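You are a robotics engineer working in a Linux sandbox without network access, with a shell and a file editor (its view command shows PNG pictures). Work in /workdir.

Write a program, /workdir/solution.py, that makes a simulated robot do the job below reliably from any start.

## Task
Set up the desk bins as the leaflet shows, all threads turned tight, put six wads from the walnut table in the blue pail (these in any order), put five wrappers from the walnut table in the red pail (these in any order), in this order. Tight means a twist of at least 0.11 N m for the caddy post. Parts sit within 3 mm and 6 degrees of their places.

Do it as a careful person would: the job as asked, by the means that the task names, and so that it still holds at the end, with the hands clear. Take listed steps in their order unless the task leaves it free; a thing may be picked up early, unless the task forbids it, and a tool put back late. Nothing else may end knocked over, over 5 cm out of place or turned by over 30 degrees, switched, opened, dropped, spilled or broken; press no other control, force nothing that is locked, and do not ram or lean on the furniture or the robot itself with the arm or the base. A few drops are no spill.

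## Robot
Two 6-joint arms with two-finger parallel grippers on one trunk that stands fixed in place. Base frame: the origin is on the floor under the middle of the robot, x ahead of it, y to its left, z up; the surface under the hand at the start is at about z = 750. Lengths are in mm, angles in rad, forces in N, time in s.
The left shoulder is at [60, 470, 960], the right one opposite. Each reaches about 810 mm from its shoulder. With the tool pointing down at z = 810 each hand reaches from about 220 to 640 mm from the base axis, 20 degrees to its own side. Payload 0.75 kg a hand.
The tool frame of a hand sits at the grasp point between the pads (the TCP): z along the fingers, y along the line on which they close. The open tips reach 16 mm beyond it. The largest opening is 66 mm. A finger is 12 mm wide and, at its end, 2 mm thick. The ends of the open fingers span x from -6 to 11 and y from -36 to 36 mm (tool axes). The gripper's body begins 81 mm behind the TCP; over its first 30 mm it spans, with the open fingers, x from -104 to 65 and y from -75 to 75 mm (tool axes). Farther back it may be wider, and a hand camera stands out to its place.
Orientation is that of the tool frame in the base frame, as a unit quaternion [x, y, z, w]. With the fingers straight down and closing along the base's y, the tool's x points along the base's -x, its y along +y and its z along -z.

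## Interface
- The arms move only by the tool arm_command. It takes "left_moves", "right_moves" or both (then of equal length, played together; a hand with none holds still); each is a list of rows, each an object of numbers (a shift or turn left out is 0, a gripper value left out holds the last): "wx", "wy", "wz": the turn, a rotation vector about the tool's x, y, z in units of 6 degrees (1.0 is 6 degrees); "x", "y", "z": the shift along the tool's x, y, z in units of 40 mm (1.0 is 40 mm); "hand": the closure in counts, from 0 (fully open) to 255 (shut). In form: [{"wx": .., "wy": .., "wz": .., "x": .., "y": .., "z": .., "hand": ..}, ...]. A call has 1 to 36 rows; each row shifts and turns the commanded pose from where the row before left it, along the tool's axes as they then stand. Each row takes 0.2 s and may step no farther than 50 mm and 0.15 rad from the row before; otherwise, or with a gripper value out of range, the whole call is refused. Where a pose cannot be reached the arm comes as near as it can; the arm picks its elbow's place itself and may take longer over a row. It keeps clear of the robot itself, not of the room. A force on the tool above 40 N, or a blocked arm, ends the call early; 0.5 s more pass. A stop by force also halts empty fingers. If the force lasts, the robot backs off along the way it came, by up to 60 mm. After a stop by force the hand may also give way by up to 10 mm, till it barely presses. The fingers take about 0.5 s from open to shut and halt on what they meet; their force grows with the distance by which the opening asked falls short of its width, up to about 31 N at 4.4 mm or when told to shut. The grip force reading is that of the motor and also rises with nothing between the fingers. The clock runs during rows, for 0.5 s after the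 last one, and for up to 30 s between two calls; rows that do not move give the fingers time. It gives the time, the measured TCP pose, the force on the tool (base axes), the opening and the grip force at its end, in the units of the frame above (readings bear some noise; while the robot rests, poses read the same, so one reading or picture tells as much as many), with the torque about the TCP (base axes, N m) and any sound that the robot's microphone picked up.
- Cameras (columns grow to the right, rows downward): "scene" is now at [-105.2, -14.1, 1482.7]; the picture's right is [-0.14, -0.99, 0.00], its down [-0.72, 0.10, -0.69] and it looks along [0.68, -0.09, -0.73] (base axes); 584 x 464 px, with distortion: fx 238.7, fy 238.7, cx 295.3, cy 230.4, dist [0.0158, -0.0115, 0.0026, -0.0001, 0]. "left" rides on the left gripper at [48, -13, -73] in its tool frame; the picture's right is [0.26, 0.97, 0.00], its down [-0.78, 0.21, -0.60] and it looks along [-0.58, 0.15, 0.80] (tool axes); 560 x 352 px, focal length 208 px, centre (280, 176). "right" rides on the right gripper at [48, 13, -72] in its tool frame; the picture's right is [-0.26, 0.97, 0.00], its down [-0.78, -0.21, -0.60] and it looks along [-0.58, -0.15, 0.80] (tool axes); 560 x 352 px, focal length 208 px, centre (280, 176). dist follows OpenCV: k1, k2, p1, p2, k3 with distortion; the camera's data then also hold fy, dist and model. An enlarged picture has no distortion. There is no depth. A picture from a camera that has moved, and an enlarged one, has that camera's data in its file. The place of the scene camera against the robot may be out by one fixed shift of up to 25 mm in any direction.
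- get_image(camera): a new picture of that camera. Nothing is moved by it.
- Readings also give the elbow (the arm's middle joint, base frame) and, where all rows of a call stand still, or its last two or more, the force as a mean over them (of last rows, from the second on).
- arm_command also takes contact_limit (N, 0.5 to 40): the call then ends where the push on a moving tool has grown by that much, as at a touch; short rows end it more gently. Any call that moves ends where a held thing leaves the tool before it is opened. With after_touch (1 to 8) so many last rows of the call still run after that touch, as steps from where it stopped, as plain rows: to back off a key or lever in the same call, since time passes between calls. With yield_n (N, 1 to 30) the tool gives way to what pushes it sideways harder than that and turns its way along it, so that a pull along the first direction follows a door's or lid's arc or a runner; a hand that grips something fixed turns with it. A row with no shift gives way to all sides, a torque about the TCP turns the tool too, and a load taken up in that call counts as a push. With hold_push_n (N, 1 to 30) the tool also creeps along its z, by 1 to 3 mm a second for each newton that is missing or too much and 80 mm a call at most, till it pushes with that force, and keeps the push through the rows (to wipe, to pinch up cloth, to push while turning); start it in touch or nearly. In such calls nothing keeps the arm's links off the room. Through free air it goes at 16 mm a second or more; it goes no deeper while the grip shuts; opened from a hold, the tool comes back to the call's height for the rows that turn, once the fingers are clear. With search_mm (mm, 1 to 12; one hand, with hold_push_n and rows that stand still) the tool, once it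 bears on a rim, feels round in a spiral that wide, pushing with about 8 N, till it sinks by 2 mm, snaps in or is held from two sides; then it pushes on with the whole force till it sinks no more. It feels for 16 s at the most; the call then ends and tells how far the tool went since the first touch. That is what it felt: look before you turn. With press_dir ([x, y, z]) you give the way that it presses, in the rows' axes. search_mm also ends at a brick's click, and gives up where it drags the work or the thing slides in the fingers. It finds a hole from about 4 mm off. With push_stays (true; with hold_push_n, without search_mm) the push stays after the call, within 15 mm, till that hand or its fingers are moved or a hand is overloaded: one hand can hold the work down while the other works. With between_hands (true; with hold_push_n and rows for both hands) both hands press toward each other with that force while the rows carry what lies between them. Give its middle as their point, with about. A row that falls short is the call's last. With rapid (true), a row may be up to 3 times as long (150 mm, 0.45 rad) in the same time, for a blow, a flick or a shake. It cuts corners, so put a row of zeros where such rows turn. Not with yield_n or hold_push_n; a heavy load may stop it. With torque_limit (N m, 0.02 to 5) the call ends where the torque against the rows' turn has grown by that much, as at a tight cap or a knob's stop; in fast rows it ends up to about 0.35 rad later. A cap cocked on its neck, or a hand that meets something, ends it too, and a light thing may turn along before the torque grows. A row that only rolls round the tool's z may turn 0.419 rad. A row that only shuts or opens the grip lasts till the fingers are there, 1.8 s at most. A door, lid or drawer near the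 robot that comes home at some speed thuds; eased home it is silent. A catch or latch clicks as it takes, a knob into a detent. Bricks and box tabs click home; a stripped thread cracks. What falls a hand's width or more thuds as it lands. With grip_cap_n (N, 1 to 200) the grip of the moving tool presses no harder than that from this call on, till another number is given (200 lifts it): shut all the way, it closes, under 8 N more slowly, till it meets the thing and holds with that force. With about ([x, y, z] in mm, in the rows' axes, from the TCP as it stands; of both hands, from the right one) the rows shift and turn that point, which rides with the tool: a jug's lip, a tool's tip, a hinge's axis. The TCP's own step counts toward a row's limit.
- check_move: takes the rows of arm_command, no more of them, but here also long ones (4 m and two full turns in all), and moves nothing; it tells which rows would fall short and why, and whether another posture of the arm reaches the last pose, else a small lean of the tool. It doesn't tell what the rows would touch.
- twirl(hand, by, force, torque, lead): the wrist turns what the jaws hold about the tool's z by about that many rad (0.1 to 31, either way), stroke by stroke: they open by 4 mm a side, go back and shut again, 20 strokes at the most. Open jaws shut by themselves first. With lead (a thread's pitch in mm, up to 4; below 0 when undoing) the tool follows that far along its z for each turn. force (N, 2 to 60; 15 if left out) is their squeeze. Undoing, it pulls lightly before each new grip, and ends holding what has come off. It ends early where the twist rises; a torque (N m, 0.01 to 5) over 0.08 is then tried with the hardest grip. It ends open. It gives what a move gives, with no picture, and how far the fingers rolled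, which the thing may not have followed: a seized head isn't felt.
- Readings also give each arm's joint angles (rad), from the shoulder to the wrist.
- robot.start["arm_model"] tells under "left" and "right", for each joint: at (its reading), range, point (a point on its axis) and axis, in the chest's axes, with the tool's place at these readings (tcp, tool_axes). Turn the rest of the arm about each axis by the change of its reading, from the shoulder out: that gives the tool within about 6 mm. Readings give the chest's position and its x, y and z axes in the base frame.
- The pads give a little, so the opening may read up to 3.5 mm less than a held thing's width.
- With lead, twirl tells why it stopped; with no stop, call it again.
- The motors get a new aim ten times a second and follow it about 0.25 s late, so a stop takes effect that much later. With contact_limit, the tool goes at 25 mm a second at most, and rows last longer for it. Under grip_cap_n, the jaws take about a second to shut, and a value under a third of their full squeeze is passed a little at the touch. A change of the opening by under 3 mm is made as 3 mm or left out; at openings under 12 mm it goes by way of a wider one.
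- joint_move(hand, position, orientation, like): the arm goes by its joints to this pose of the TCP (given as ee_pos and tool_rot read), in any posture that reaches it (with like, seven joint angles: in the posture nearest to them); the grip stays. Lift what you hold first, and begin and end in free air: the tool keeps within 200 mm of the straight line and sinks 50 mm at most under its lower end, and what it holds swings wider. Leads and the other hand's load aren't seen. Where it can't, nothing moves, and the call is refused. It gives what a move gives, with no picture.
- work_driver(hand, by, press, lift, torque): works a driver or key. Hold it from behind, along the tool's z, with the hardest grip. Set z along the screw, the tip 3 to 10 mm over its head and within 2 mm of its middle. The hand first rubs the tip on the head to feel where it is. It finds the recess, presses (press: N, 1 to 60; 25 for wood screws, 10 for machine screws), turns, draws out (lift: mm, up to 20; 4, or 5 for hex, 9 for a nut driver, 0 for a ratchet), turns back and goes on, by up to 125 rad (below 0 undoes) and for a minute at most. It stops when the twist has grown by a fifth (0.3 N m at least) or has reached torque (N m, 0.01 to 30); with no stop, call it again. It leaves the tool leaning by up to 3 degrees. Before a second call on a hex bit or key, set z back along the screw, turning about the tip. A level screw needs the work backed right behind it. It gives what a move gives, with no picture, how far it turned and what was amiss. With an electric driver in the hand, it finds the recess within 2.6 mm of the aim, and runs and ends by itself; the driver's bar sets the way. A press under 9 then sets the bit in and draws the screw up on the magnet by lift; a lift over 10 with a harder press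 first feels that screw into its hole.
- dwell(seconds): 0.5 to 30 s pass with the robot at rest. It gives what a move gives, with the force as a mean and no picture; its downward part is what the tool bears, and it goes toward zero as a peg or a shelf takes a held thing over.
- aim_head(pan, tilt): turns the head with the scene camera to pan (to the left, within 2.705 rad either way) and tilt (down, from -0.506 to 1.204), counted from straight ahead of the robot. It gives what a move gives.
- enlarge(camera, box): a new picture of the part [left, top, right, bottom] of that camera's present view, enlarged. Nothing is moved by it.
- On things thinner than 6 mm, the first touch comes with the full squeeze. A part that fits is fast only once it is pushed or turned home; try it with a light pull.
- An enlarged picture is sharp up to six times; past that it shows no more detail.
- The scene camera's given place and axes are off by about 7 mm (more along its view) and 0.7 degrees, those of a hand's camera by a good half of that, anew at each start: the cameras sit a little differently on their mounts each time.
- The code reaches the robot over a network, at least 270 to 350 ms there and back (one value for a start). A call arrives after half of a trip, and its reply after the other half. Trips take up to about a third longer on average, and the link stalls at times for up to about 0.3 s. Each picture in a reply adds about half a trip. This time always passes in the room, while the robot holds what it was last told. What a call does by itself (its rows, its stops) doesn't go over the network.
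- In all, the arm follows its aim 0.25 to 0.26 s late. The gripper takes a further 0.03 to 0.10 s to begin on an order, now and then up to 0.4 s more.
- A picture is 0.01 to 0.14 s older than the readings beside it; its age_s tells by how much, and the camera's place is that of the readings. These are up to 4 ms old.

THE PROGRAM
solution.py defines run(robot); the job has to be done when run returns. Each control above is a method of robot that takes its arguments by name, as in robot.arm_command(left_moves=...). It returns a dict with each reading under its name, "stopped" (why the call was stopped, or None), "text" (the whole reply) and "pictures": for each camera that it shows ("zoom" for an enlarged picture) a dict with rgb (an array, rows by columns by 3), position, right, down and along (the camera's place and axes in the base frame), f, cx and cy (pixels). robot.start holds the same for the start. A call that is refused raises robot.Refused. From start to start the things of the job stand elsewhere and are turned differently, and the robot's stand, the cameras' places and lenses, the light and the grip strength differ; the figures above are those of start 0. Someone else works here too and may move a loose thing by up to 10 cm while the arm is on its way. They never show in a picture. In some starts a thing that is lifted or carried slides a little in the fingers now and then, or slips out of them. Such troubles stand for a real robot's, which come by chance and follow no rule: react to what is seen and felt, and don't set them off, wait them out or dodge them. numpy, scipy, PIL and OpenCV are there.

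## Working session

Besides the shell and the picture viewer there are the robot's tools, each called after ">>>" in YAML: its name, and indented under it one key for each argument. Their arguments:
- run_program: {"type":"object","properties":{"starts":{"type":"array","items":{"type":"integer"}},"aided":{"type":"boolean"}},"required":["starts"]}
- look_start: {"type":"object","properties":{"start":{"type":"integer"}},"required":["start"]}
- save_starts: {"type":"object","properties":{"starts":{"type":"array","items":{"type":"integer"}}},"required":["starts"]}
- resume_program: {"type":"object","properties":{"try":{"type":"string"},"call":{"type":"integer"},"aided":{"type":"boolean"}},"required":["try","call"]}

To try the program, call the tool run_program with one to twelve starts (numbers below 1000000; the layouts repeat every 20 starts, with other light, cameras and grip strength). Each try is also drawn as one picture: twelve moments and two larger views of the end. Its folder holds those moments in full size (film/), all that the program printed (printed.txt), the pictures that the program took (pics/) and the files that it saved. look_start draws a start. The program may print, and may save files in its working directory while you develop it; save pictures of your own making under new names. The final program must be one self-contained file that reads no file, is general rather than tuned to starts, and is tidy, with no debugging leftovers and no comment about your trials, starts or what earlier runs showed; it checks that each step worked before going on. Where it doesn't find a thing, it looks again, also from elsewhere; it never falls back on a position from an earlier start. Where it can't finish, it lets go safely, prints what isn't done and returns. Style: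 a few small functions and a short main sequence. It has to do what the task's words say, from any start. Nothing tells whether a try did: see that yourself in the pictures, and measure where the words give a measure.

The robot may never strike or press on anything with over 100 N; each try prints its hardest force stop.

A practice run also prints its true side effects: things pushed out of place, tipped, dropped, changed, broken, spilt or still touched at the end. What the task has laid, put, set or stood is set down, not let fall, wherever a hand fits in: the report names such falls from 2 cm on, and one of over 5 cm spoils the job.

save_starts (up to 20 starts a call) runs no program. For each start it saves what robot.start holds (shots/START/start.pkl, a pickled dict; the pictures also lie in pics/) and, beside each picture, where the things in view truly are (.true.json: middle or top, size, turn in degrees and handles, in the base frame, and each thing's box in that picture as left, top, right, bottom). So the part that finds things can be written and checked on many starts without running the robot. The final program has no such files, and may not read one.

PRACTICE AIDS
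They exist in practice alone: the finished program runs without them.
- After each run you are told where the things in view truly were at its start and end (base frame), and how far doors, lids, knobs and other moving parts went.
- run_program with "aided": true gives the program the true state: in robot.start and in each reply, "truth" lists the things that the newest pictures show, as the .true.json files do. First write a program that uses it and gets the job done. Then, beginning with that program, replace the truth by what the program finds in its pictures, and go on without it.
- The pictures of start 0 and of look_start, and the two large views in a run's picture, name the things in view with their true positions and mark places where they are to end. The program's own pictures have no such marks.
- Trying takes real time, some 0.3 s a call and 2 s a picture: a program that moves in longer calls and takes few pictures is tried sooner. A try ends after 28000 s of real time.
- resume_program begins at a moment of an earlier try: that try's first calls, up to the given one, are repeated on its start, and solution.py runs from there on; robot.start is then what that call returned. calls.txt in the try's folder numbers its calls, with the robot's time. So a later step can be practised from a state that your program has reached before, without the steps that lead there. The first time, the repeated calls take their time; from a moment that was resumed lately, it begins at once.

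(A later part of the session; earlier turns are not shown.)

>>> run_program:
  starts: [147,148,149,150,151,152,153,154,155,156,157,158]

```text
start 147: the program ran to its end; ended at 1657 s after 953 calls; force stops 0; side effects: none; picture: runs/087_start147/film.png
truly, at the start (base frame, mm): bin caddy middle [610.0, -118.0, 765.0], turned -90.0 degrees; blue pail middle [613.0, 124.0, 810.0], turned -83.0 degrees; blue sign middle [416.0, -510.0, 779.0], turned -65.0 degrees; red pail middle [559.0, -351.0, 810.0], turned 179.0 degrees; red sign middle [384.0, -525.0, 779.0], turned -65.0 degrees; caddy post middle [448.0, -496.0, 834.0], turned 115.0 degrees; carrying knob middle [292.0, -17.0, 767.0], turned 162.0 degrees; yellow pail ring middle [744.0, 297.0, 758.0], turned 163.0 degrees; green pail ring middle [685.0, -541.0, 758.0], turned 146.0 degrees; wad middle [371.0, 25.0, 763.0], turned 140.0 degrees; wad middle [422.0, 138.0, 763.0], turned -146.0 degrees; wad middle [310.0, -293.0, 763.0], turned 75.0 degrees; wad middle [392.0, 293.0, 762.0], turned -84.0 degrees; wad middle [489.0, 64.0, 761.0], turned -12.0 degrees; wad middle [439.0, -302.0, 762.0], turned -151.0 degrees; wrapper middle [459.0, -159.0, 760.0], turned -77.0 degrees
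truly, at the end (base frame, mm): bin caddy middle [345.0, 1.0, 765.0], turned -91.0 degrees; blue pail middle [359.0, 80.0, 818.0], turned -91.0 degrees; blue sign middle [284.0, 82.0, 779.0], turned -91.0 degrees; red pail middle [355.0, -80.0, 818.0], turned -90.0 degrees; red sign middle [283.0, -77.0, 779.0], turned -91.0 degrees; caddy post middle [359.0, 1.0, 842.0], turned -66.0 degrees; carrying knob middle [359.0, 1.0, 923.0], turned 117.0 degrees; yellow pail ring middle [359.0, 80.0, 874.0], turned 165.0 degrees; green pail ring middle [355.0, -80.0, 874.0], turned -124.0 degrees; wad middle [358.0, 51.0, 775.0], turned 170.0 degrees; blue pail top [359.0, 80.0, 762.0], turned -91.0 degrees; wad middle [359.0, 75.0, 795.0], turned -140.0 degrees; wad middle [359.0, 85.0, 773.0], turned -38.0 degrees; wad middle [359.0, 99.0, 811.0], turned -174.0 degrees; wad middle [327.0, 93.0, 783.0], turned -141.0 degrees; wad middle [365.0, 114.0, 783.0], turned 170.0 degrees

start 148: the program ran to its end; ended at 1412 s after 815 calls; force stops 0; side effects: none; picture: runs/087_start148/film.png
truly, at the start (base frame, mm): bin caddy middle [543.0, 66.0, 765.0], turned -92.0 degrees; blue pail middle [627.0, 370.0, 810.0], turned -75.0 degrees; blue sign middle [508.0, -359.0, 779.0], turned -100.0 degrees; red pail middle [672.0, -171.0, 810.0], turned -88.0 degrees; red sign middle [473.0, -353.0, 779.0], turned -100.0 degrees; caddy post middle [542.0, -365.0, 834.0], turned 80.0 degrees; carrying knob middle [519.0, 256.0, 767.0], turned 97.0 degrees; yellow pail ring middle [689.0, 575.0, 758.0], turned -68.0 degrees; green pail ring middle [709.0, -332.0, 758.0], turned -171.0 degrees; wad middle [349.0, -28.0, 763.0], turned -51.0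 degrees; wad middle [314.0, -171.0, 762.0], turned 49.0 degrees; wad middle [385.0, 81.0, 762.0], turned -55.0 degrees; wad middle [440.0, 399.0, 761.0], turned -155.0 degrees; wad middle [677.0, 164.0, 763.0], turned -98.0 degrees; wad middle [451.0, -194.0, 763.0], turned -12.0 degrees; wrapper middle [415.0, 254.0, 760.0], turned -86.0 degrees
truly, at the end (base frame, mm): bin caddy middle [344.0, -2.0, 765.0], turned -88.0 degrees; blue pail middle [356.0, 79.0, 818.0], turned -88.0 degrees; blue sign middle [281.0, 75.0, 779.0], turned -89.0 degrees; red pail middle [359.0, -81.0, 818.0], turned -89.0 degrees; red sign middle [285.0, -84.0, 779.0], turned -89.0 degrees; caddy post middle [358.0, -2.0, 842.0], turned 126.0 degrees; carrying knob middle [358.0, -2.0, 923.0], turned 7.0 degrees; yellow pail ring middle [356.0, 79.0, 874.0], turned -160.0 degrees; green pail ring middle [359.0, -81.0, 874.0], turned -171.0 degrees; wad middle [354.0, 79.0, 774.0], turned -33.0 degrees; blue pail top [356.0, 79.0, 762.0], turned -88.0 degrees; wad middle [345.0, 109.0, 782.0], turned 35.0 degrees; wad middle [356.0, 44.0, 778.0], turned -7.0 degrees; wad middle [356.0, 85.0, 825.0], turned -71.0 degrees; wad middle [390.0, 79.0, 782.0], turned -41.0 degrees; wad middle [357.0, 83.0, 801.0], turned -138.0 degrees

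start 149: the program ran to its end; ended at 1542 s after 891 calls; force stops 0; side effects: none; picture: runs/087_start149/film.png
truly, at the start (base frame, mm): bin caddy middle [536.0, -60.0, 765.0], turned -90.0 degrees; blue pail middle [635.0, 190.0, 810.0], turned -104.0 degrees; blue sign middle [433.0, -467.0, 779.0], turned -95.0 degrees; red pail middle [517.0, -298.0, 810.0], turned -180.0 degrees; red sign middle [398.0, -464.0, 779.0], turned -95.0 degrees; caddy post middle [468.0, -470.0, 834.0], turned 85.0 degrees; carrying knob middle [425.0, 330.0, 767.0], turned -28.0 degrees; yellow pail ring middle [674.0, 392.0, 758.0], turned 171.0 degrees; green pail ring middle [719.0, -498.0, 758.0], turned -17.0 degrees; wad middle [419.0, -93.0, 763.0], turned -126.0 degrees; wad middle [299.0, 84.0, 761.0], turned 179.0 degrees; wad middle [252.0, -340.0, 763.0], turned 121.0 degrees; wad middle [481.0, -568.0, 762.0], turned -80.0 degrees; wad middle [316.0, -4.0, 762.0], turned -74.0 degrees; wad middle [412.0, 20.0, 763.0], turned -158.0 degrees; wrapper middle [384.0, -199.0, 760.0], turned 1.0 degrees
truly, at the end (base frame, mm): bin caddy middle [343.0, -18.0, 765.0], turned -94.0 degrees; blue pail middle [361.0, 61.0, 818.0], turned -90.0 degrees; blue sign middle [287.0, 65.0, 779.0], turned -94.0 degrees; red pail middle [352.0, -98.0, 818.0], turned -92.0 degrees; red sign middle [277.0, -93.0, 779.0], turned -93.0 degrees; caddy post middle [357.0, -18.0, 842.0], turned -38.0 degrees; carrying knob middle [357.0, -18.0, 923.0], turned -151.0 degrees; yellow pail ring middle [361.0, 61.0, 874.0], turned 109.0 degrees; green pail ring middle [352.0, -98.0, 874.0], turned 69.0 degrees; wad middle [349.0, 91.0, 775.0], turned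 -157.0 degrees; blue pail top [361.0, 61.0, 762.0], turned -90.0 degrees; wad middle [332.0, 47.0, 780.0], turned -83.0 degrees; wad middle [387.0, 80.0, 782.0], turned -21.0 degrees; wad middle [361.0, 54.0, 775.0], turned 55.0 degrees; wad middle [384.0, 36.0, 779.0], turned 34.0 degrees; wrapper middle [332.0, -108.0, 779.0], turned -72.0 degrees

start 150: the program ran to its end; ended at 1876 s after 1081 calls; force stops 0; side effects: none; picture: runs/087_start150/film.png
truly, at the start (base frame, mm): bin caddy middle [569.0, -34.0, 765.0], turned -84.0 degrees; blue pail middle [620.0, 235.0, 810.0], turned 38.0 degrees; blue sign middle [350.0, -390.0, 779.0], turned -75.0 degrees; red pail middle [602.0, -286.0, 810.0], turned -87.0 degrees; red sign middle [316.0, -399.0, 779.0], turned -75.0 degrees; caddy post middle [384.0, -381.0, 834.0], turned 105.0 degrees; carrying knob middle [294.0, 415.0, 767.0], turned -42.0 degrees; yellow pail ring middle [690.0, 446.0, 758.0], turned 16.0 degrees; green pail ring middle [593.0, -465.0, 758.0], turned -36.0 degrees; wad middle [484.0, 176.0, 762.0], turned 36.0 degrees; wad middle [354.0, -129.0, 763.0], turned 28.0 degrees; wad middle [440.0, -117.0, 763.0], turned -72.0 degrees; wad middle [374.0, 73.0, 763.0], turned 152.0 degrees; wad middle [293.0, 68.0, 762.0], turned -62.0 degrees; wad middle [327.0, 335.0, 761.0], turned 158.0 degrees; wrapper middle [469.0, -275.0, 760.0], turned 2.0 degrees
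truly, at the end (base frame, mm): bin caddy middle [337.0, -5.0, 765.0], turned -91.0 degrees; blue pail middle [354.0, 74.0, 818.0], turned -89.0 degrees; blue sign middle [278.0, 76.0, 779.0], turned -91.0 degrees; red pail middle [349.0, -86.0, 818.0], turned -90.0 degrees; red sign middle [275.0, -83.0, 779.0], turned -91.0 degrees; caddy post middle [351.0, -5.0, 842.0], turned -118.0 degrees; carrying knob middle [351.0, -5.0, 923.0], turned -163.0 degrees; yellow pail ring middle [354.0, 74.0, 874.0], turned -72.0 degrees; green pail ring middle [349.0, -86.0, 874.0], turned 26.0 degrees; wad middle [365.0, 43.0, 779.0], turned 25.0 degrees; blue pail top [354.0, 74.0, 762.0], turned -89.0 degrees; wad middle [337.0, 103.0, 780.0], turned -143.0 degrees; wad middle [374.0, 99.0, 778.0], turned 136.0 degrees; wad middle [358.0, 73.0, 797.0], turned -144.0 degrees; wad middle [324.0, 75.0, 783.0], turned 12.0 degrees; wad middle [357.0, 72.0, 773.0], turned 160.0 degrees

start 151: the program ran to its end; ended at 1577 s after 890 calls; force stops 0; side effects: none; picture: runs/087_start151/film.png
truly, at the start (base frame, mm): bin caddy middle [597.0, -102.0, 765.0], turned -101.0 degrees; blue pail middle [662.0, 147.0, 810.0], turned -92.0 degrees; blue sign middle [492.0, -552.0, 779.0], turned -91.0 degrees; red pail middle [748.0, -344.0, 810.0], turned 3.0 degrees; red sign middle [457.0, -551.0, 779.0], turned -91.0 degrees; caddy post middle [527.0, -552.0, 834.0], turned 89.0 degrees; carrying knob middle [491.0, 274.0, 767.0], turned 58.0 degrees; yellow pail ring middle [736.0, 311.0, 758.0], turned 7.0 degrees; green pail ring middle [720.0, -522.0, 758.0], turned 152.0 degrees; wad middle [487.0, -441.0, 763.0], turned -136.0 degrees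; wad middle [458.0, -199.0, 762.0], turned -91.0 degrees; wad middle [481.0, 124.0, 761.0], turned -79.0 degrees; wad middle [278.0, -391.0, 763.0], turned -36.0 degrees; wad middle [424.0, -305.0, 762.0], turned -68.0 degrees; wad middle [324.0, 41.0, 763.0], turned 61.0 degrees; wrapper middle [385.0, -423.0, 760.0], turned 162.0 degrees
truly, at the end (base frame, mm): bin caddy middle [334.0, -1.0, 765.0], turned -92.0 degrees; blue pail middle [351.0, 77.0, 818.0], turned -89.0 degrees; blue sign middle [276.0, 80.0, 779.0], turned -92.0 degrees; red pail middle [344.0, -82.0, 818.0], turned -94.0 degrees; red sign middle [271.0, -78.0, 779.0], turned -92.0 degrees; caddy post middle [348.0, -2.0, 842.0], turned 13.0 degrees; carrying knob middle [348.0, -2.0, 923.0], turned -33.0 degrees; yellow pail ring middle [351.0, 77.0, 874.0], turned 3.0 degrees; green pail ring middle [344.0, -82.0, 874.0], turned -117.0 degrees; wad middle [337.0, 48.0, 778.0], turned -33.0 degrees; blue pail top [351.0, 77.0, 762.0], turned -89.0 degrees; wad middle [352.0, 77.0, 773.0], turned -46.0 degrees; wad middle [369.0, 110.0, 807.0], turned -33.0 degrees; wad middle [335.0, 109.0, 778.0], turned -146.0 degrees; wrapper middle [337.0, -81.0, 771.0], turned 123.0 degrees; red pail top [344.0, -82.0, 762.0], turned -94.0 degrees

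start 152: the program ran to its end; ended at 1438 s after 823 calls; force stops 0; side effects: none; picture: runs/087_start152/film.png
truly, at the start (base frame, mm): bin caddy middle [548.0, 138.0, 765.0], turned -86.0 degrees; blue pail middle [610.0, 420.0, 810.0], turned -93.0 degrees; blue sign middle [444.0, -240.0, 779.0], turned -83.0 degrees; red pail middle [618.0, -115.0, 810.0], turned -78.0 degrees; red sign middle [409.0, -244.0, 779.0], turned -83.0 degrees; caddy post middle [479.0, -236.0, 834.0], turned 97.0 degrees; carrying knob middle [285.0, 470.0, 767.0], turned -160.0 degrees; yellow pail ring middle [765.0, 590.0, 758.0], turned 92.0 degrees; green pail ring middle [593.0, -308.0, 758.0], turned -9.0 degrees; wad middle [401.0, 279.0, 761.0], turned -126.0 degrees; wad middle [300.0, -237.0, 762.0], turned -152.0 degrees; wad middle [414.0, -1.0, 763.0], turned -40.0 degrees; wad middle [396.0, 196.0, 763.0], turned -177.0 degrees; wad middle [669.0, 130.0, 763.0], turned -102.0 degrees; wad middle [335.0, 253.0, 762.0], turned 96.0 degrees; wrapper middle [339.0, -165.0, 760.0], turned -6.0 degrees
truly, at the end (base frame, mm): bin caddy middle [345.0, -11.0, 765.0], turned -91.0 degrees; blue pail middle [361.0, 69.0, 818.0], turned -90.0 degrees; blue sign middle [286.0, 70.0, 779.0], turned -91.0 degrees; red pail middle [358.0, -92.0, 818.0], turned -93.0 degrees; red sign middle [283.0, -91.0, 779.0], turned -91.0 degrees; caddy post middle [359.0, -11.0, 842.0], turned -74.0 degrees; carrying knob middle [359.0, -11.0, 923.0], turned 19.0 degrees; yellow pail ring middle [361.0, 69.0, 874.0], turned 2.0 degrees; green pail ring middle [358.0, -92.0, 874.0], turned 50.0 degrees; wad middle [328.0, 75.0, 777.0], turned 80.0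 degrees; blue pail top [361.0, 69.0, 762.0], turned -90.0 degrees; wad middle [366.0, 77.0, 775.0], turned -73.0 degrees; wad middle [353.0, 73.0, 795.0], turned -132.0 degrees; wad middle [356.0, 41.0, 777.0], turned -53.0 degrees; wad middle [342.0, 98.0, 800.0], turned -132.0 degrees; wad middle [393.0, 55.0, 780.0], turned 56.0 degrees

start 153: the program ran to its end; ended at 1340 s after 791 calls; force stops 0; side effects: none; picture: runs/087_start153/film.png
truly, at the start (base frame, mm): bin caddy middle [532.0, -54.0, 765.0], turned -92.0 degrees; blue pail middle [544.0, 191.0, 810.0], turned -90.0 degrees; blue sign middle [408.0, -463.0, 779.0], turned -107.0 degrees; red pail middle [613.0, -331.0, 810.0], turned -99.0 degrees; red sign middle [374.0, -453.0, 779.0], turned -107.0 degrees; caddy post middle [441.0, -473.0, 834.0], turned 73.0 degrees; carrying knob middle [434.0, 273.0, 767.0], turned -155.0 degrees; yellow pail ring middle [622.0, 403.0, 758.0], turned 112.0 degrees; green pail ring middle [682.0, -524.0, 758.0], turned 27.0 degrees; wad middle [319.0, 50.0, 762.0], turned -96.0 degrees; blue pail top [544.0, 191.0, 754.0], turned -90.0 degrees; wad middle [669.0, 135.0, 762.0], turned -44.0 degrees; wad middle [673.0, -120.0, 763.0], turned -150.0 degrees; wad middle [301.0, 278.0, 761.0], turned 54.0 degrees; wad middle [403.0, -160.0, 763.0], turned -16.0 degrees; wad middle [390.0, 16.0, 763.0], turned -7.0 degrees
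truly, at the end (base frame, mm): bin caddy middle [340.0, -12.0, 765.0], turned -92.0 degrees; blue pail middle [358.0, 67.0, 818.0], turned -93.0 degrees; blue sign middle [281.0, 70.0, 779.0], turned -92.0 degrees; red pail middle [349.0, -92.0, 818.0], turned -92.0 degrees; red sign middle [276.0, -89.0, 779.0], turned -92.0 degrees; caddy post middle [354.0, -12.0, 842.0], turned -74.0 degrees; carrying knob middle [354.0, -12.0, 923.0], turned -156.0 degrees; yellow pail ring middle [358.0, 67.0, 874.0], turned 48.0 degrees; green pail ring middle [349.0, -92.0, 874.0], turned 113.0 degrees; wad middle [372.0, 92.0, 779.0], turned 164.0 degrees; blue pail top [358.0, 67.0, 762.0], turned -93.0 degrees; wad middle [388.0, 51.0, 780.0], turned -137.0 degrees; wad middle [352.0, 65.0, 775.0], turned 161.0 degrees; wad middle [345.0, 75.0, 796.0], turned -58.0 degrees; wad middle [347.0, 99.0, 807.0], turned -59.0 degrees; wad middle [387.0, 72.0, 802.0], turned 18.0 degrees

start 154: the program ran to its end; ended at 1646 s after 951 calls; force stops 0; side effects: none; picture: runs/087_start154/film.png
truly, at the start (base frame, mm): bin caddy middle [573.0, 38.0, 765.0], turned -92.0 degrees; blue pail middle [645.0, 327.0, 810.0], turned 91.0 degrees; blue sign middle [438.0, -366.0, 779.0], turned -84.0 degrees; red pail middle [560.0, -214.0, 810.0], turned -4.0 degrees; red sign middle [403.0, -370.0, 779.0], turned -84.0 degrees; caddy post middle [473.0, -362.0, 834.0], turned 96.0 degrees; carrying knob middle [350.0, 572.0, 767.0], turned 28.0 degrees; yellow pail ring middle [599.0, 507.0, 758.0], turned 136.0 degrees; green pail ring middle [776.0, -393.0, 758.0], turned -101.0 degrees; wad middle [300.0, 153.0, 763.0], turned -23.0 degrees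; wad middle [591.0, -398.0, 763.0], turned 127.0 degrees; wad middle [424.0, -92.0, 763.0], turned -6.0 degrees; wad middle [416.0, -221.0, 762.0], turned 161.0 degrees; wad middle [418.0, 202.0, 762.0], turned 58.0 degrees; wad middle [403.0, 474.0, 761.0], turned -167.0 degrees; wrapper middle [353.0, 361.0, 760.0], turned -68.0 degrees
truly, at the end (base frame, mm): bin caddy middle [349.0, 2.0, 765.0], turned -92.0 degrees; blue pail middle [367.0, 81.0, 818.0], turned -91.0 degrees; blue sign middle [291.0, 83.0, 779.0], turned -92.0 degrees; red pail middle [361.0, -77.0, 818.0], turned -94.0 degrees; red sign middle [285.0, -76.0, 779.0], turned -93.0 degrees; caddy post middle [363.0, 1.0, 842.0], turned 165.0 degrees; carrying knob middle [363.0, 1.0, 923.0], turned 27.0 degrees; yellow pail ring middle [367.0, 81.0, 874.0], turned 42.0 degrees; green pail ring middle [361.0, -77.0, 874.0], turned -11.0 degrees; wad middle [389.0, 105.0, 776.0], turned -54.0 degrees; blue pail top [367.0, 81.0, 762.0], turned -91.0 degrees; wad middle [393.0, 63.0, 781.0], turned -83.0 degrees; wad middle [365.0, 78.0, 775.0], turned 155.0 degrees; wad middle [353.0, 113.0, 780.0], turned -154.0 degrees; wad middle [368.0, 89.0, 798.0], turned -124.0 degrees; wrapper middle [340.0, -88.0, 779.0], turned 123.0 degrees

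start 155: the program ran to its end; ended at 1722 s after 957 calls; force stops 0; side effects: none; picture: runs/087_start155/film.png
truly, at the start (base frame, mm): bin caddy middle [541.0, 157.0, 765.0], turned -91.0 degrees; blue pail middle [634.0, 401.0, 810.0], turned 177.0 degrees; blue sign middle [433.0, -292.0, 779.0], turned -95.0 degrees; red pail middle [647.0, -118.0, 810.0], turned -102.0 degrees; red sign middle [399.0, -288.0, 779.0], turned -95.0 degrees; caddy post middle [468.0, -295.0, 834.0], turned 85.0 degrees; carrying knob middle [421.0, 554.0, 767.0], turned -155.0 degrees; yellow pail ring middle [680.0, 618.0, 758.0], turned 145.0 degrees; green pail ring middle [614.0, -314.0, 758.0], turned -69.0 degrees; wad middle [349.0, 364.0, 763.0], turned 144.0 degrees; wad middle [485.0, 469.0, 761.0], turned 6.0 degrees; wad middle [405.0, 88.0, 763.0], turned -40.0 degrees; wad middle [280.0, -22.0, 762.0], turned 23.0 degrees; wad middle [423.0, 252.0, 763.0], turned 94.0 degrees; wad middle [672.0, 170.0, 762.0], turned -73.0 degrees; wrapper middle [512.0, -44.0, 760.0], turned 173.0 degrees
truly, at the end (base frame, mm): bin caddy middle [348.0, 7.0, 765.0], turned -90.0 degrees; blue pail middle [362.0, 86.0, 818.0], turned -86.0 degrees; blue sign middle [286.0, 86.0, 779.0], turned -89.0 degrees; red pail middle [364.0, -73.0, 818.0], turned -89.0 degrees; red sign middle [287.0, -74.0, 779.0], turned -90.0 degrees; caddy post middle [362.0, 7.0, 842.0], turned -110.0 degrees; carrying knob middle [362.0, 7.0, 923.0], turned -125.0 degrees; yellow pail ring middle [362.0, 86.0, 874.0], turned 25.0 degrees; green pail ring middle [364.0, -73.0, 874.0], turned -14.0 degrees; wad middle [381.0, 116.0, 779.0], turned -33.0 degrees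; blue pail top [362.0, 86.0, 762.0], turned -86.0 degrees; wad middle [340.0, 61.0, 779.0], turned -30.0 degrees; wad middle [346.0, 100.0, 775.0], turned -154.0 degrees; wad middle [394.0, 75.0, 777.0], turned 69.0 degrees; wad middle [370.0, 85.0, 780.0], turned -100.0 degrees; wad middle [346.0, 86.0, 800.0], turned -21.0 degrees

start 156: the program ran to its end; ended at 1518 s after 907 calls; force stops 0; side effects: none; picture: runs/087_start156/film.png
truly, at the start (base frame, mm): bin caddy middle [578.0, -4.0, 765.0], turned -92.0 degrees; blue pail middle [613.0, 228.0, 810.0], turned -84.0 degrees; blue sign middle [339.0, -352.0, 779.0], turned -93.0 degrees; red pail middle [612.0, -289.0, 810.0], turned -5.0 degrees; red sign middle [304.0, -350.0, 779.0], turned -93.0 degrees; caddy post middle [374.0, -353.0, 834.0], turned 87.0 degrees; carrying knob middle [460.0, 440.0, 767.0], turned 117.0 degrees; yellow pail ring middle [780.0, 423.0, 758.0], turned -106.0 degrees; green pail ring middle [595.0, -478.0, 758.0], turned -75.0 degrees; wad middle [332.0, 330.0, 761.0], turned 63.0 degrees; wad middle [346.0, -442.0, 763.0], turned 155.0 degrees; wad middle [396.0, 112.0, 763.0], turned -31.0 degrees; wad middle [337.0, -55.0, 762.0], turned -136.0 degrees; wad middle [318.0, 238.0, 762.0], turned -4.0 degrees; wad middle [330.0, 24.0, 763.0], turned -64.0 degrees; wrapper middle [360.0, -214.0, 759.0], turned 109.0 degrees
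truly, at the end (base frame, mm): bin caddy middle [343.0, -1.0, 765.0], turned -93.0 degrees; blue pail middle [361.0, 79.0, 818.0], turned -93.0 degrees; blue sign middle [286.0, 81.0, 779.0], turned -93.0 degrees; red pail middle [353.0, -81.0, 818.0], turned -91.0 degrees; red sign middle [278.0, -77.0, 779.0], turned -93.0 degrees; caddy post middle [357.0, -2.0, 842.0], turned -105.0 degrees; carrying knob middle [357.0, -2.0, 923.0], turned -5.0 degrees; yellow pail ring middle [361.0, 79.0, 874.0], turned -135.0 degrees; green pail ring middle [353.0, -81.0, 874.0], turned 18.0 degrees; wad middle [395.0, 75.0, 776.0], turned 80.0 degrees; blue pail top [361.0, 79.0, 762.0], turned -93.0 degrees; wad middle [363.0, 75.0, 796.0], turned 171.0 degrees; wad middle [369.0, 47.0, 778.0], turned 1.0 degrees; wad middle [360.0, 83.0, 773.0], turned -49.0 degrees; wad middle [331.0, 88.0, 780.0], turned 96.0 degrees; wad middle [359.0, 77.0, 820.0], turned -82.0 degrees

start 157: the program ran to its end; ended at 1489 s after 861 calls; force stops 0; side effects: none; picture: runs/087_start157/film.png
truly, at the start (base frame, mm): bin caddy middle [499.0, 137.0, 765.0], turned -75.0 degrees; blue pail middle [595.0, 380.0, 810.0], turned -86.0 degrees; blue sign middle [477.0, -309.0, 779.0], turned -101.0 degrees; red pail middle [595.0, -105.0, 810.0], turned -90.0 degrees; red sign middle [442.0, -302.0, 779.0], turned -101.0 degrees; caddy post middle [511.0, -315.0, 834.0], turned 79.0 degrees; carrying knob middle [439.0, 532.0, 767.0], turned 95.0 degrees; yellow pail ring middle [553.0, 655.0, 758.0], turned 162.0 degrees; green pail ring middle [620.0, -258.0, 758.0], turned -91.0 degrees; wad middle [477.0, -402.0, 763.0], turned -172.0 degrees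; wad middle [422.0, -160.0, 762.0], turned 4.0 degrees; wad middle [376.0, -280.0, 763.0], turned 178.0 degrees; wad middle [559.0, 518.0, 762.0], turned 61.0 degrees; wad middle [360.0, 429.0, 763.0], turned -124.0 degrees; wrapper middle [442.0, 410.0, 760.0], turned -102.0 degrees; wrapper middle [299.0, 102.0, 760.0], turned -12.0 degrees
truly, at the end (base frame, mm): bin caddy middle [346.0, 3.0, 765.0], turned -91.0 degrees; blue pail middle [360.0, 84.0, 818.0], turned -92.0 degrees; blue sign middle [286.0, 83.0, 779.0], turned -90.0 degrees; red pail middle [358.0, -78.0, 818.0], turned -93.0 degrees; red sign middle [285.0, -76.0, 779.0], turned -91.0 degrees; caddy post middle [360.0, 2.0, 842.0], turned 59.0 degrees; carrying knob middle [360.0, 2.0, 923.0], turned 36.0 degrees; yellow pail ring middle [360.0, 84.0, 874.0], turned 75.0 degrees; green pail ring middle [358.0, -78.0, 874.0], turned -38.0 degrees; wad middle [364.0, 86.0, 800.0], turned -82.0 degrees; blue pail top [360.0, 84.0, 762.0], turned -92.0 degrees; wad middle [362.0, 82.0, 775.0], turned -101.0 degrees; wad middle [385.0, 61.0, 778.0], turned -131.0 degrees; wad middle [377.0, 113.0, 779.0], turned -26.0 degrees; wrapper middle [390.0, -66.0, 783.0], turned 113.0 degrees; red pail top [358.0, -78.0, 762.0], turned -93.0 degrees

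start 158: the program ran to its end; ended at 1806 s after 1098 calls; force stops 0; side effects: bins blue sign is still touched; picture: runs/087_start158/film.png
truly, at the start (base frame, mm): bin caddy middle [560.0, -64.0, 765.0], turned -92.0 degrees; blue pail middle [631.0, 234.0, 810.0], turned 83.0 degrees; blue sign middle [445.0, -480.0, 779.0], turned -77.0 degrees; red pail middle [595.0, -305.0, 810.0], turned -90.0 degrees; red sign middle [411.0, -487.0, 779.0], turned -77.0 degrees; caddy post middle [480.0, -472.0, 834.0], turned 103.0 degrees; carrying knob middle [519.0, 252.0, 767.0], turned -67.0 degrees; yellow pail ring middle [619.0, 456.0, 758.0], turned 49.0 degrees; green pail ring middle [597.0, -489.0, 758.0], turned -82.0 degrees; wad middle [426.0, 99.0, 763.0], turned -164.0 degrees; wad middle [433.0, -66.0, 763.0], turned 93.0 degrees; wad middle [362.0, 340.0, 762.0], turned 40.0 degrees; wad middle [283.0, -421.0, 762.0], turned -67.0 degrees; wad middle [298.0, 70.0, 761.0], turned 0.0 degrees; wad middle [482.0, -326.0, 763.0], turned 105.0 degrees; wrapper middle [512.0, 158.0, 760.0], turned 11.0 degrees
truly, at the end (base frame, mm): bin caddy middle [340.0, 2.0, 765.0], turned -86.0 degrees; blue pail middle [347.0, 84.0, 818.0], turned -84.0 degrees; blue sign middle [273.0, 512.0, 1034.0], turned -12.0 degrees; red pail middle [360.0, -79.0, 818.0], turned -87.0 degrees; red sign middle [284.0, -82.0, 779.0], turned -86.0 degrees; caddy post middle [354.0, 3.0, 842.0], turned -84.0 degrees; carrying knob middle [354.0, 3.0, 923.0], turned -123.0 degrees; yellow pail ring middle [347.0, 84.0, 874.0], turned 49.0 degrees; green pail ring middle [360.0, -79.0, 874.0], turned 12.0 degrees; wad middle [291.0, 312.0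, 761.0], turned 0.0 degrees; blue pail top [347.0, 84.0, 762.0], turned -84.0 degrees; wad middle [351.0, 272.0, 763.0], turned -74.0 degrees; wad middle [332.0, 422.0, 763.0], turned 89.0 degrees; wad middle [283.0, -421.0, 762.0], turned -67.0 degrees; wad middle [362.0, 340.0, 762.0], turned 40.0 degrees; wad middle [482.0, -326.0, 763.0], turned 105.0 degrees
Stopped, as row 1 steps farther than a row can; nothing moved. Not done: put the blue sign in; check the owls again; put wad 1 in the blue pail; put wad 2 in the blue pail; put wad 3 in the blue pail; put wad 4 in the blue pail; put wad 5 in the blue pail; put wad 6 in the blue pail; check for stray wads; put wrapper 1 in the red pail; put wrapper 2 in the red pail; put wrapper 3 in the red pail; put wrapper 4 in the red pail; put wrapper 5 in the red pail; check for stray wrappers; check the owls a last time
```

```bash
cd /workdir && tail -40 runs/087_start158/calls.txt && cat runs/087_start158/printed.txt
```

```text
1058 1740.0 s enlarge
1059 1740.5 s enlarge
1060 1741.1 s enlarge
1061 1741.9 s enlarge
1062 1748.1 s arm_command
1063 1749.2 s arm_command
1064 1754.5 s arm_command
1065 1754.8 s enlarge
1066 1755.3 s enlarge
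1067 1755.9 s enlarge
1068 1756.5 s enlarge
1069 1757.3 s enlarge
1070 1763.3 s arm_command
1071 1764.4 s arm_command
1072 1769.7 s arm_command
1073 1770.1 s enlarge
1074 1770.6 s enlarge
1075 1771.1 s enlarge
1076 1771.7 s enlarge
1077 1772.5 s enlarge
1078 1778.6 s arm_command
1079 1779.7 s arm_command
1080 1785.0 s arm_command
1081 1785.4 s enlarge
1082 1785.8 s enlarge
1083 1786.3 s enlarge
1084 1787.0 s enlarge
1085 1787.7 s enlarge
1086 1793.9 s arm_command
1087 1794.2 s enlarge
1088 1794.7 s enlarge
1089 1795.4 s enlarge
1090 1795.9 s enlarge
1091 1797.2 s arm_command
1092 1803.0 s arm_command
1093 1803.4 s enlarge
1094 1803.9 s enlarge
1095 1804.4 s enlarge
1096 1805.1 s enlarge
1097 1805.8 s enlarge
Stopped, as row 1 steps farther than a row can; nothing moved. Not done: put the blue sign in; check the owls again; put wad 1 in the blue pail; put wad 2 in the blue pail; put wad 3 in the blue pail; put wad 4 in the blue pail; put wad 5 in the blue pail; put wad 6 in the blue pail; check for stray wads; put wrapper 1 in the red pail; put wrapper 2 in the red pail; put wrapper 3 in the red pail; put wrapper 4 in the red pail; put wrapper 5 in the red pail; check for stray wrappers; check the owls a last time
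```

```bash
cd /workdir && cat src/40_arm.py
```

```text
# ---------------------------------------------------------------- the arms

UPPER_ARM, FOREARM, HAND = 305.9, 300.0, 199.7
JOINT_AXES = (Z, Y, Y, Z, Y, Z)
LOWEST = np.array([-2.2, -1.2, 0.36, -2.4, 0.25, -3.04])
HIGHEST = np.array([2.2, 1.39, 2.6, 2.4, 2.10, 3.04])
DOWN = spin(Y, np.pi)
STICTION = np.array([0.16, 0.7, 0.4, 0.16, 0.22, 0.18]) * DEG  # how far each joint trails its command
STIFFNESS = np.array([61, 252, 240, 47, 135, 30]) * 1000  # N mm/rad
SWAY = np.outer([-2.2, 2, -1.8, 1.6, -1.4, 1.2, -1, 0.8, -0.6, 0.4, 0], STICTION * [1, 1, -1, 1, 1, 1])
ERROR_SPREAD = np.r_[np.array([0.7, 0.7, 0.9, 2.5, 2.5, 3.5]) * DEG,  # offsets of the joints
                     12, 12, 10, 0.5 * DEG, 0.5 * DEG,  # place of the shoulder
                     0.4, 0.4, 0.8, 0.2 * DEG, 0.2 * DEG, 0.2 * DEG]  # place of the camera
FINGER = np.array([(16, -3.5, 8, 0, 2), (-20, -14, 16, 3, 18), (-47, -26, 26, 5, 28), (-80, -26, 26, 5, 28)])  # z, xs, ys
HAND_BOXES = (((-20, 35), (-75, 75), (-115, -79)), ((35, 65), (-38, 38), (-105, -72)),
              ((-104, -20), (-38, 38), (-160, -105)), ((-38, 38), (-38, 38), (-200, -115)))


def joint_frames(angles):
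    """The frames of the six joints and of the tool, seen from the shoulder."""
    frames, pose = [], np.eye(4)
    for k, (axis, length) in enumerate(zip(JOINT_AXES, (0, UPPER_ARM, FOREARM, 0, 0, HAND))):
        frames.append(pose @ spin(axis, angles[..., k]))
        pose = frames[-1] @ slide(z=length)
    return frames + [pose]


def joint_angles(tool, least_bend=0.0):
    """The angles that give the tool this pose, seen from the shoulder; a stretched arm where it is too far."""
    x, y, z = np.moveaxis(tool[..., :3, 3] - HAND * tool[..., :3, 2], -1, 0)
    bend = np.arccos(np.clip((x * x + y * y + z * z - UPPER_ARM ** 2 - FOREARM ** 2) / (2 * UPPER_ARM * FOREARM), -1, 1))
    swing, bend = np.arctan2(y, x), np.maximum(bend, least_bend)
    lift = np.arctan2(np.hypot(x, y), z) - np.arctan2(FOREARM * np.sin(bend), UPPER_ARM + FOREARM * np.cos(bend))
    wrist = spin(Y, -lift - bend) @ spin(Z, -swing) @ tool
    return np.stack([swing, lift, bend, np.arctan2(wrist[..., 1, 2], wrist[..., 0, 2]),
                     np.arccos(np.clip(wrist[..., 2, 2], -1, 1)), np.arctan2(wrist[..., 2, 1], -wrist[..., 2, 0])], -1)


def droop(angles):
    """How far the arm's weight pulls each joint from its command."""
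    outreach = np.linalg.norm(joint_frames(angles)[-1][..., :2, 3], axis=-1)
    return (np.array([0, 0.1, 0.35, 0, 0, 0]) + np.multiply.outer(outreach, [0, 0.0019, 0, 0, 0, 0])) * DEG


def leeway(angles):
    """How far the joints are from the nearest end of their ranges."""
    return np.minimum(angles - LOWEST, HIGHEST - angles).min(-1)


def paced(aims, speed):
    """Joint angles along a path through the aims, for each row of at most so many mm."""
    aims = np.vstack([np.linspace(a, b, 2 + int(abs(b - a).max() / 0.02))[:-1] for a, b in zip(aims, aims[1:])] + [aims[-1]])
    poses = joint_frames(aims)[-1]
    steps = change_between(poses[:-1], poses[1:])
    spent = np.cumsum(np.maximum(np.linalg.norm(steps[:, :3], axis=1) / speed, np.linalg.norm(steps[:, 3:], axis=1) / 0.14))
    marks = np.linspace(0, spent[-1], 2 + int(spent[-1]))[1:]
    return np.stack([np.interp(marks, np.r_[0, spent], column) for column in aims.T], 1)


def finger_points(opening, side, depths=(16, 9, 2, -6, -14, -23, -34, -47, -63, -80)):
    sections = np.stack([np.interp(np.negative(depths), -FINGER[:, 0], column) for column in FINGER.T], 1)
    points = np.vstack([block(np.linspace(left, right, 3), (inner, outer), (z,)) for z, left, right, inner, outer in sections])
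    return (points + [0, opening / 2, 0]) * [1, side, 1]


def finger_edges(view, opening, pose):
    """The outline of the fingertips in the hand's camera; pose is that of the tool, taken about the camera."""
    lines = (((13.9, 13.7, -11), (8.85, 2.8, 14.2), 12), ((6.6, 0, 16), (-2, 0, 16), 6),
             ((-1.8, 0.07, 14.2), (-13.9, 3.4, -20), 12))
    for (start, end, count), side in itertools.product(lines, (1, -1)):
        points = (np.linspace(start, end, count) + [0, opening / 2, 0]) * [1, side, 1] - view.pose[:3, 3]
        along = unit(np.gradient(view.project(apply(pose, points)), axis=0))
        yield 'any', points, along @ [[0, 1], [-1, 0]]


def camera_pose(picture):
    return frame(picture['position'], np.stack([picture['right'], picture['down'], picture['along']], 1))


def zoom(robot, camera, wide, pixels, margin=8):
    """An enlarged picture that holds these pixels of the camera's wide view."""
    size = np.array(wide.rgb.shape[1::-1], float)
    pixels = np.clip(pixels + 0.5, 0, size)
    extent = size * np.clip(((np.ptp(pixels, axis=0) + 2 * margin) / size).max(), 0.07, 1)
    corner = np.clip((pixels.min(0) + pixels.max(0) - extent) / 2, 0, size - extent)
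    return robot.enlarge(camera=camera, box=[*map(float, corner), *map(float, corner + extent)])['pictures']['zoom']


class Arm:
    """Moves an arm to true poses, making up for its calibrated errors and for the friction in its joints."""

    def __init__(self, robot, side):
        self.robot, self.side, self.sign = robot, side, 1 if side == 'left' else -1
        self.shoulder = slide(60, 470 * self.sign, 960)
        self.given_mount = frame((48.1, -12.7 * self.sign, -72.7), np.transpose(
            [[0.256 * self.sign, 0.9666, 0], [-0.7755, 0.2054 * self.sign, -0.597], [-0.5772, 0.1528 * self.sign, 0.8022]]))
        self.mount = self.given_mount
        self.wide = View(robot.start['pictures'][side], self.mount)
        self.error, self.sightings = np.zeros(len(ERROR_SPREAD)), []
        self.home = joint_angles(slide(220, 50 * self.sign, 120) @ DOWN)
        self.load, self.load_pose = None, None  # the part in the hand and its pose in the tool's frame
        self.snapped = False
        self.read(robot.start)
        self.aim, self.trim = self.angles - droop(self.angles), np.zeros(6)  # the command, and what it needs beyond the droop

    def read(self, reply):
        tool = frame(reply[f'{self.side}_ee_pos'], Rotation.from_quat(reply[f'{self.side}_tool_rot']).as_matrix())
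        self.angles = joint_angles(inverse(self.shoulder) @ tool)
        self.opening, self.force = reply[f'{self.side}_grip_width'], np.array(reply[f'{self.side}_contact_force'])
        self.twist = reply[f'{self.side}_wrist_torque'][Z]
        self.snapped |= 'snap' in str(reply.get('heard'))
        return reply

    def true_frames(self, angles, error=None):
        error = self.error if error is None else error
        base = nudged(self.shoulder, np.r_[error[6:11], 0])
        return [base @ pose for pose in joint_frames(angles + error[:6])]

    def angles_for(self, pose, least_bend=0.0):
        base = nudged(self.shoulder, np.r_[self.error[6:11], 0])
        return joint_angles(inverse(base) @ pose, least_bend) - self.error[:6]

    def bearing(self, pose):
        return np.arctan2(pose[..., 1, 3] - self.shoulder[1, 3], pose[..., 0, 3] - self.shoulder[0, 3])

    @property
    def pose(self):
        return self.true_frames(self.angles)[-1]

    def command(self, rows, **options):
        reply = self.read(self.robot.arm_command(**{f'{self.side}_moves': rows}, **options))
        if reply['stopped'] or 'out of reach' in reply['text']:
            self.aim = self.angles - droop(self.angles) + self.trim
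        if self.load and 'left the tool' in str(reply['stopped']):
            name, self.load = self.load.name, None
            self.back_out(min(self.opening + 16, 66))
            raise Trouble(f'the {name} has slipped out of the fingers')
        return reply

    def send(self, aims, **options):
        """Runs the command through these joint angles, one to a row; gives why it was stopped, or None."""
        poses = joint_frames(np.vstack([self.aim, aims]))[-1]
        steps = change_between(np.eye(4), inverse(poses[:-1]) @ poses[1:]) / np.repeat([40, 6 * DEG], 3)
        rows = [dict(zip(('x', 'y', 'z', 'wx', 'wy', 'wz'), map(float, step))) for step in steps]
        for first in range(0, len(rows), 36):
            reply = self.command(rows[first:first + 36], **options)
            if reply['stopped'] or 'out of reach' in reply['text']:
                return reply['stopped'] or 'out of reach'
        self.aim = aims[-1]
        return None

    def give(self, force):
        """How far the joints give under this force on the tool."""
        *joints, tool = self.true_frames(self.angles)
        levers = [np.cross(joint[:3, axis], tool[:3, 3] - joint[:3, 3]) for joint, axis in zip(joints, JOINT_AXES)]
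        return np.array(levers) @ force / STIFFNESS

    def weigh(self):
        """Takes the trim of the two joints that bear the arm from the force reading."""
        self.trim[1:3] = (self.aim + self.give(self.force) + droop(self.angles) - self.angles)[1:3]

    def follow(self, path, speed=40, push=0.0, **options):
        """Moves through a list of joint angles at so many mm a row; the command leads each joint by its friction."""
        path = np.vstack([self.angles, path])
        lead = self.trim - droop(path[1:]) + STICTION * np.tanh(np.diff(path, axis=0) / (0.1 * DEG)) - self.give([0, 0, push])
        aims = np.vstack([self.aim, np.stack([path[:-1] + lead, path[1:] + lead], 1).reshape(-1, 6)])
        return self.send(paced(aims, speed), **options)

    def line(self, start, end):
        """The joint angles along the straight line between two poses, or as near to it as the arm reaches."""
        change = change_between(start, end)
        count = 2 + int(max(np.linalg.norm(change[:3]) / 20, np.linalg.norm(change[3:]) / 0.15))
        return self.angles_for(np.array([nudged(start, change * share) for share in np.linspace(0, 1, count)]), LOWEST[2] - 0.06)

    def go(self, pose, speed=15, **options):
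        return self.follow(self.line(self.pose, pose)[1:], speed, **options)

    def settle(self, pose, tolerance=0.9, tries=3):
        """Corrects the command until the tool has come to this pose; a fading sway frees the joints from their friction."""
        goal = self.angles_for(pose, LOWEST[2] - 0.06)
        for _ in range(tries):
            off = change_between(self.pose, pose)
            miss = max(*abs(off[:3] / [1, 1, 2]), 100 * np.linalg.norm(off[3:]))
            if miss < tolerance or self.send(goal - droop(goal) + self.trim + SWAY):
                break
            self.trim = self.trim + 0.7 * (goal - self.angles)

    def insist(self, pose):
        """Leads the command on by what the tool lacks of this pose on the level, as when friction holds its load back."""
        for _ in range(4):
            off = change_between(self.pose, pose) * [1, 1, 0, 0, 0, 1]
            if np.linalg.norm(off[:2]) > 2.5 or abs(off[5]) > 1.5 * DEG:
                self.send(paced([self.aim, self.aim + self.angles_for(nudged(self.pose, off)) - self.angles], 12))

    def roll(self, angle, step, **options):
        """Turns the last joint alone to this angle, by so much a row."""
        aims = np.linspace(self.aim, np.r_[self.aim[:5], angle], 2 + int(abs(angle - self.aim[5]) / step))
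        return self.send(np.vstack([aims[1:], aims[-1]]), **options)

    def relax(self):
        """Takes the command back to where the tool is, so that it presses on nothing; the last joint keeps its aim."""
        self.weigh()
        self.send(paced(np.array([self.aim, np.r_[(self.angles - droop(self.angles) + self.trim)[:5], self.aim[5]]]), 20))

    def grip(self, opening, **options):
        """Opens the fingers that far; 0 shuts them on what lies between."""
        if opening == 0 or abs(opening - self.opening) > 2:
            self.command([{'hand': float(np.interp(opening, (0, 19, 35, 50, 66), (255, 180, 120, 60, 0)))}], **options)
        return self.opening

    def back_out(self, opening):
        self.grip(opening)
        self.go(self.pose @ slide(z=-45))

    def rest_at(self, angles):
        """Ends a move with a joint move, after which the commanded pose is known again."""
        tool = self.shoulder @ joint_frames(angles)[-1]
        with contextlib.suppress(self.robot.Refused):
            self.read(self.robot.joint_move(hand=self.side, position=tool[:3, 3].tolist(),
                                            orientation=Rotation.from_matrix(tool[:3, :3]).as_quat().tolist()))
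            self.aim, self.trim = angles, np.zeros(6)

    def hide(self, view, whole_arm=False):
        """Marks where the fingers, or all of the arm, stand in a view."""
        for side in (1, -1):
            fingers = finger_points(self.opening - 1.6, side, (16, -20, -48)) * [1.1, 1.04, 1.03]
            view.cover(apply(self.pose, fingers), view.hidden)
        if whole_arm:
            frames = self.true_frames(self.angles)
            for pose, box in [(frames[-1], box) for box in HAND_BOXES] + [(frames[2], ((-42, 42), (-42, 42), (0, FOREARM + 40)))]:
                view.cover(apply(pose, block(*box)), view.hidden)
        return view

    def look(self, points):
        """An enlarged view of these points from the hand's camera."""
        picture = zoom(self.robot, self.side, self.wide, self.wide.project(apply(inverse(self.pose), points)))
        self.angles = joint_angles(inverse(self.shoulder) @ camera_pose(picture) @ inverse(self.given_mount))
        return self.hide(View(picture, self.pose @ nudged(self.mount, self.error[11:])))

    def find_fingers(self):
        """Finds where the camera sits on the hand, from its pictures of the fingertips."""
        sights = []
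        for opening in (36, 50, 66):
            self.grip(opening)
            picture = zoom(self.robot, self.side, self.wide, self.wide.project(block((-15, 20), (-46, 46), (-5, 16))))
            sights.append((View(picture, self.given_mount), self.opening))
        self.mount = fit_mount(sights, self.given_mount)

    def calibrate(self):
        """Fits the arm's errors to all sightings: joint angles, a landmark's pose in the camera and its true pose."""
        angles, seen, true = map(np.array, zip(*self.sightings))

        def misses(scaled):
            error = scaled * ERROR_SPREAD
            off = change_between(true, self.true_frames(angles, error)[-1] @ nudged(self.mount, error[11:]) @ seen)
            return np.r_[(off / [0.6, 0.6, 0.8, 0.3 * DEG, 0.3 * DEG, 0.15 * DEG]).ravel(), scaled]

        self.error = least_squares(misses, self.error / ERROR_SPREAD, loss='soft_l1', f_scale=1.5).x * ERROR_SPREAD


def fit_mount(sights, mount):
    guess = slide(*mount[:3, 3])
    shifts = block(*[np.arange(-11, 11.1)] * 3)
    scores = 0
    for view, opening in sights:
        for _, points, normals in finger_edges(view, opening, guess):
            pixels = view.project(apply(guess, points[::2]) + shifts[:, None])
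            step = sample(view.rgb, pixels + 4 * normals[::2]) - sample(view.rgb, pixels - 4 * normals[::2])
            scores = scores + np.minimum(np.linalg.norm(step, axis=2), 25).sum(1)
    found, _ = fit(sights, slide(*shifts[scores.argmax()]) @ guess, np.repeat([3, 0.15 * DEG], 3), (1.5, 1, 0.6), finger_edges)
    return guess @ inverse(found) @ mount
```

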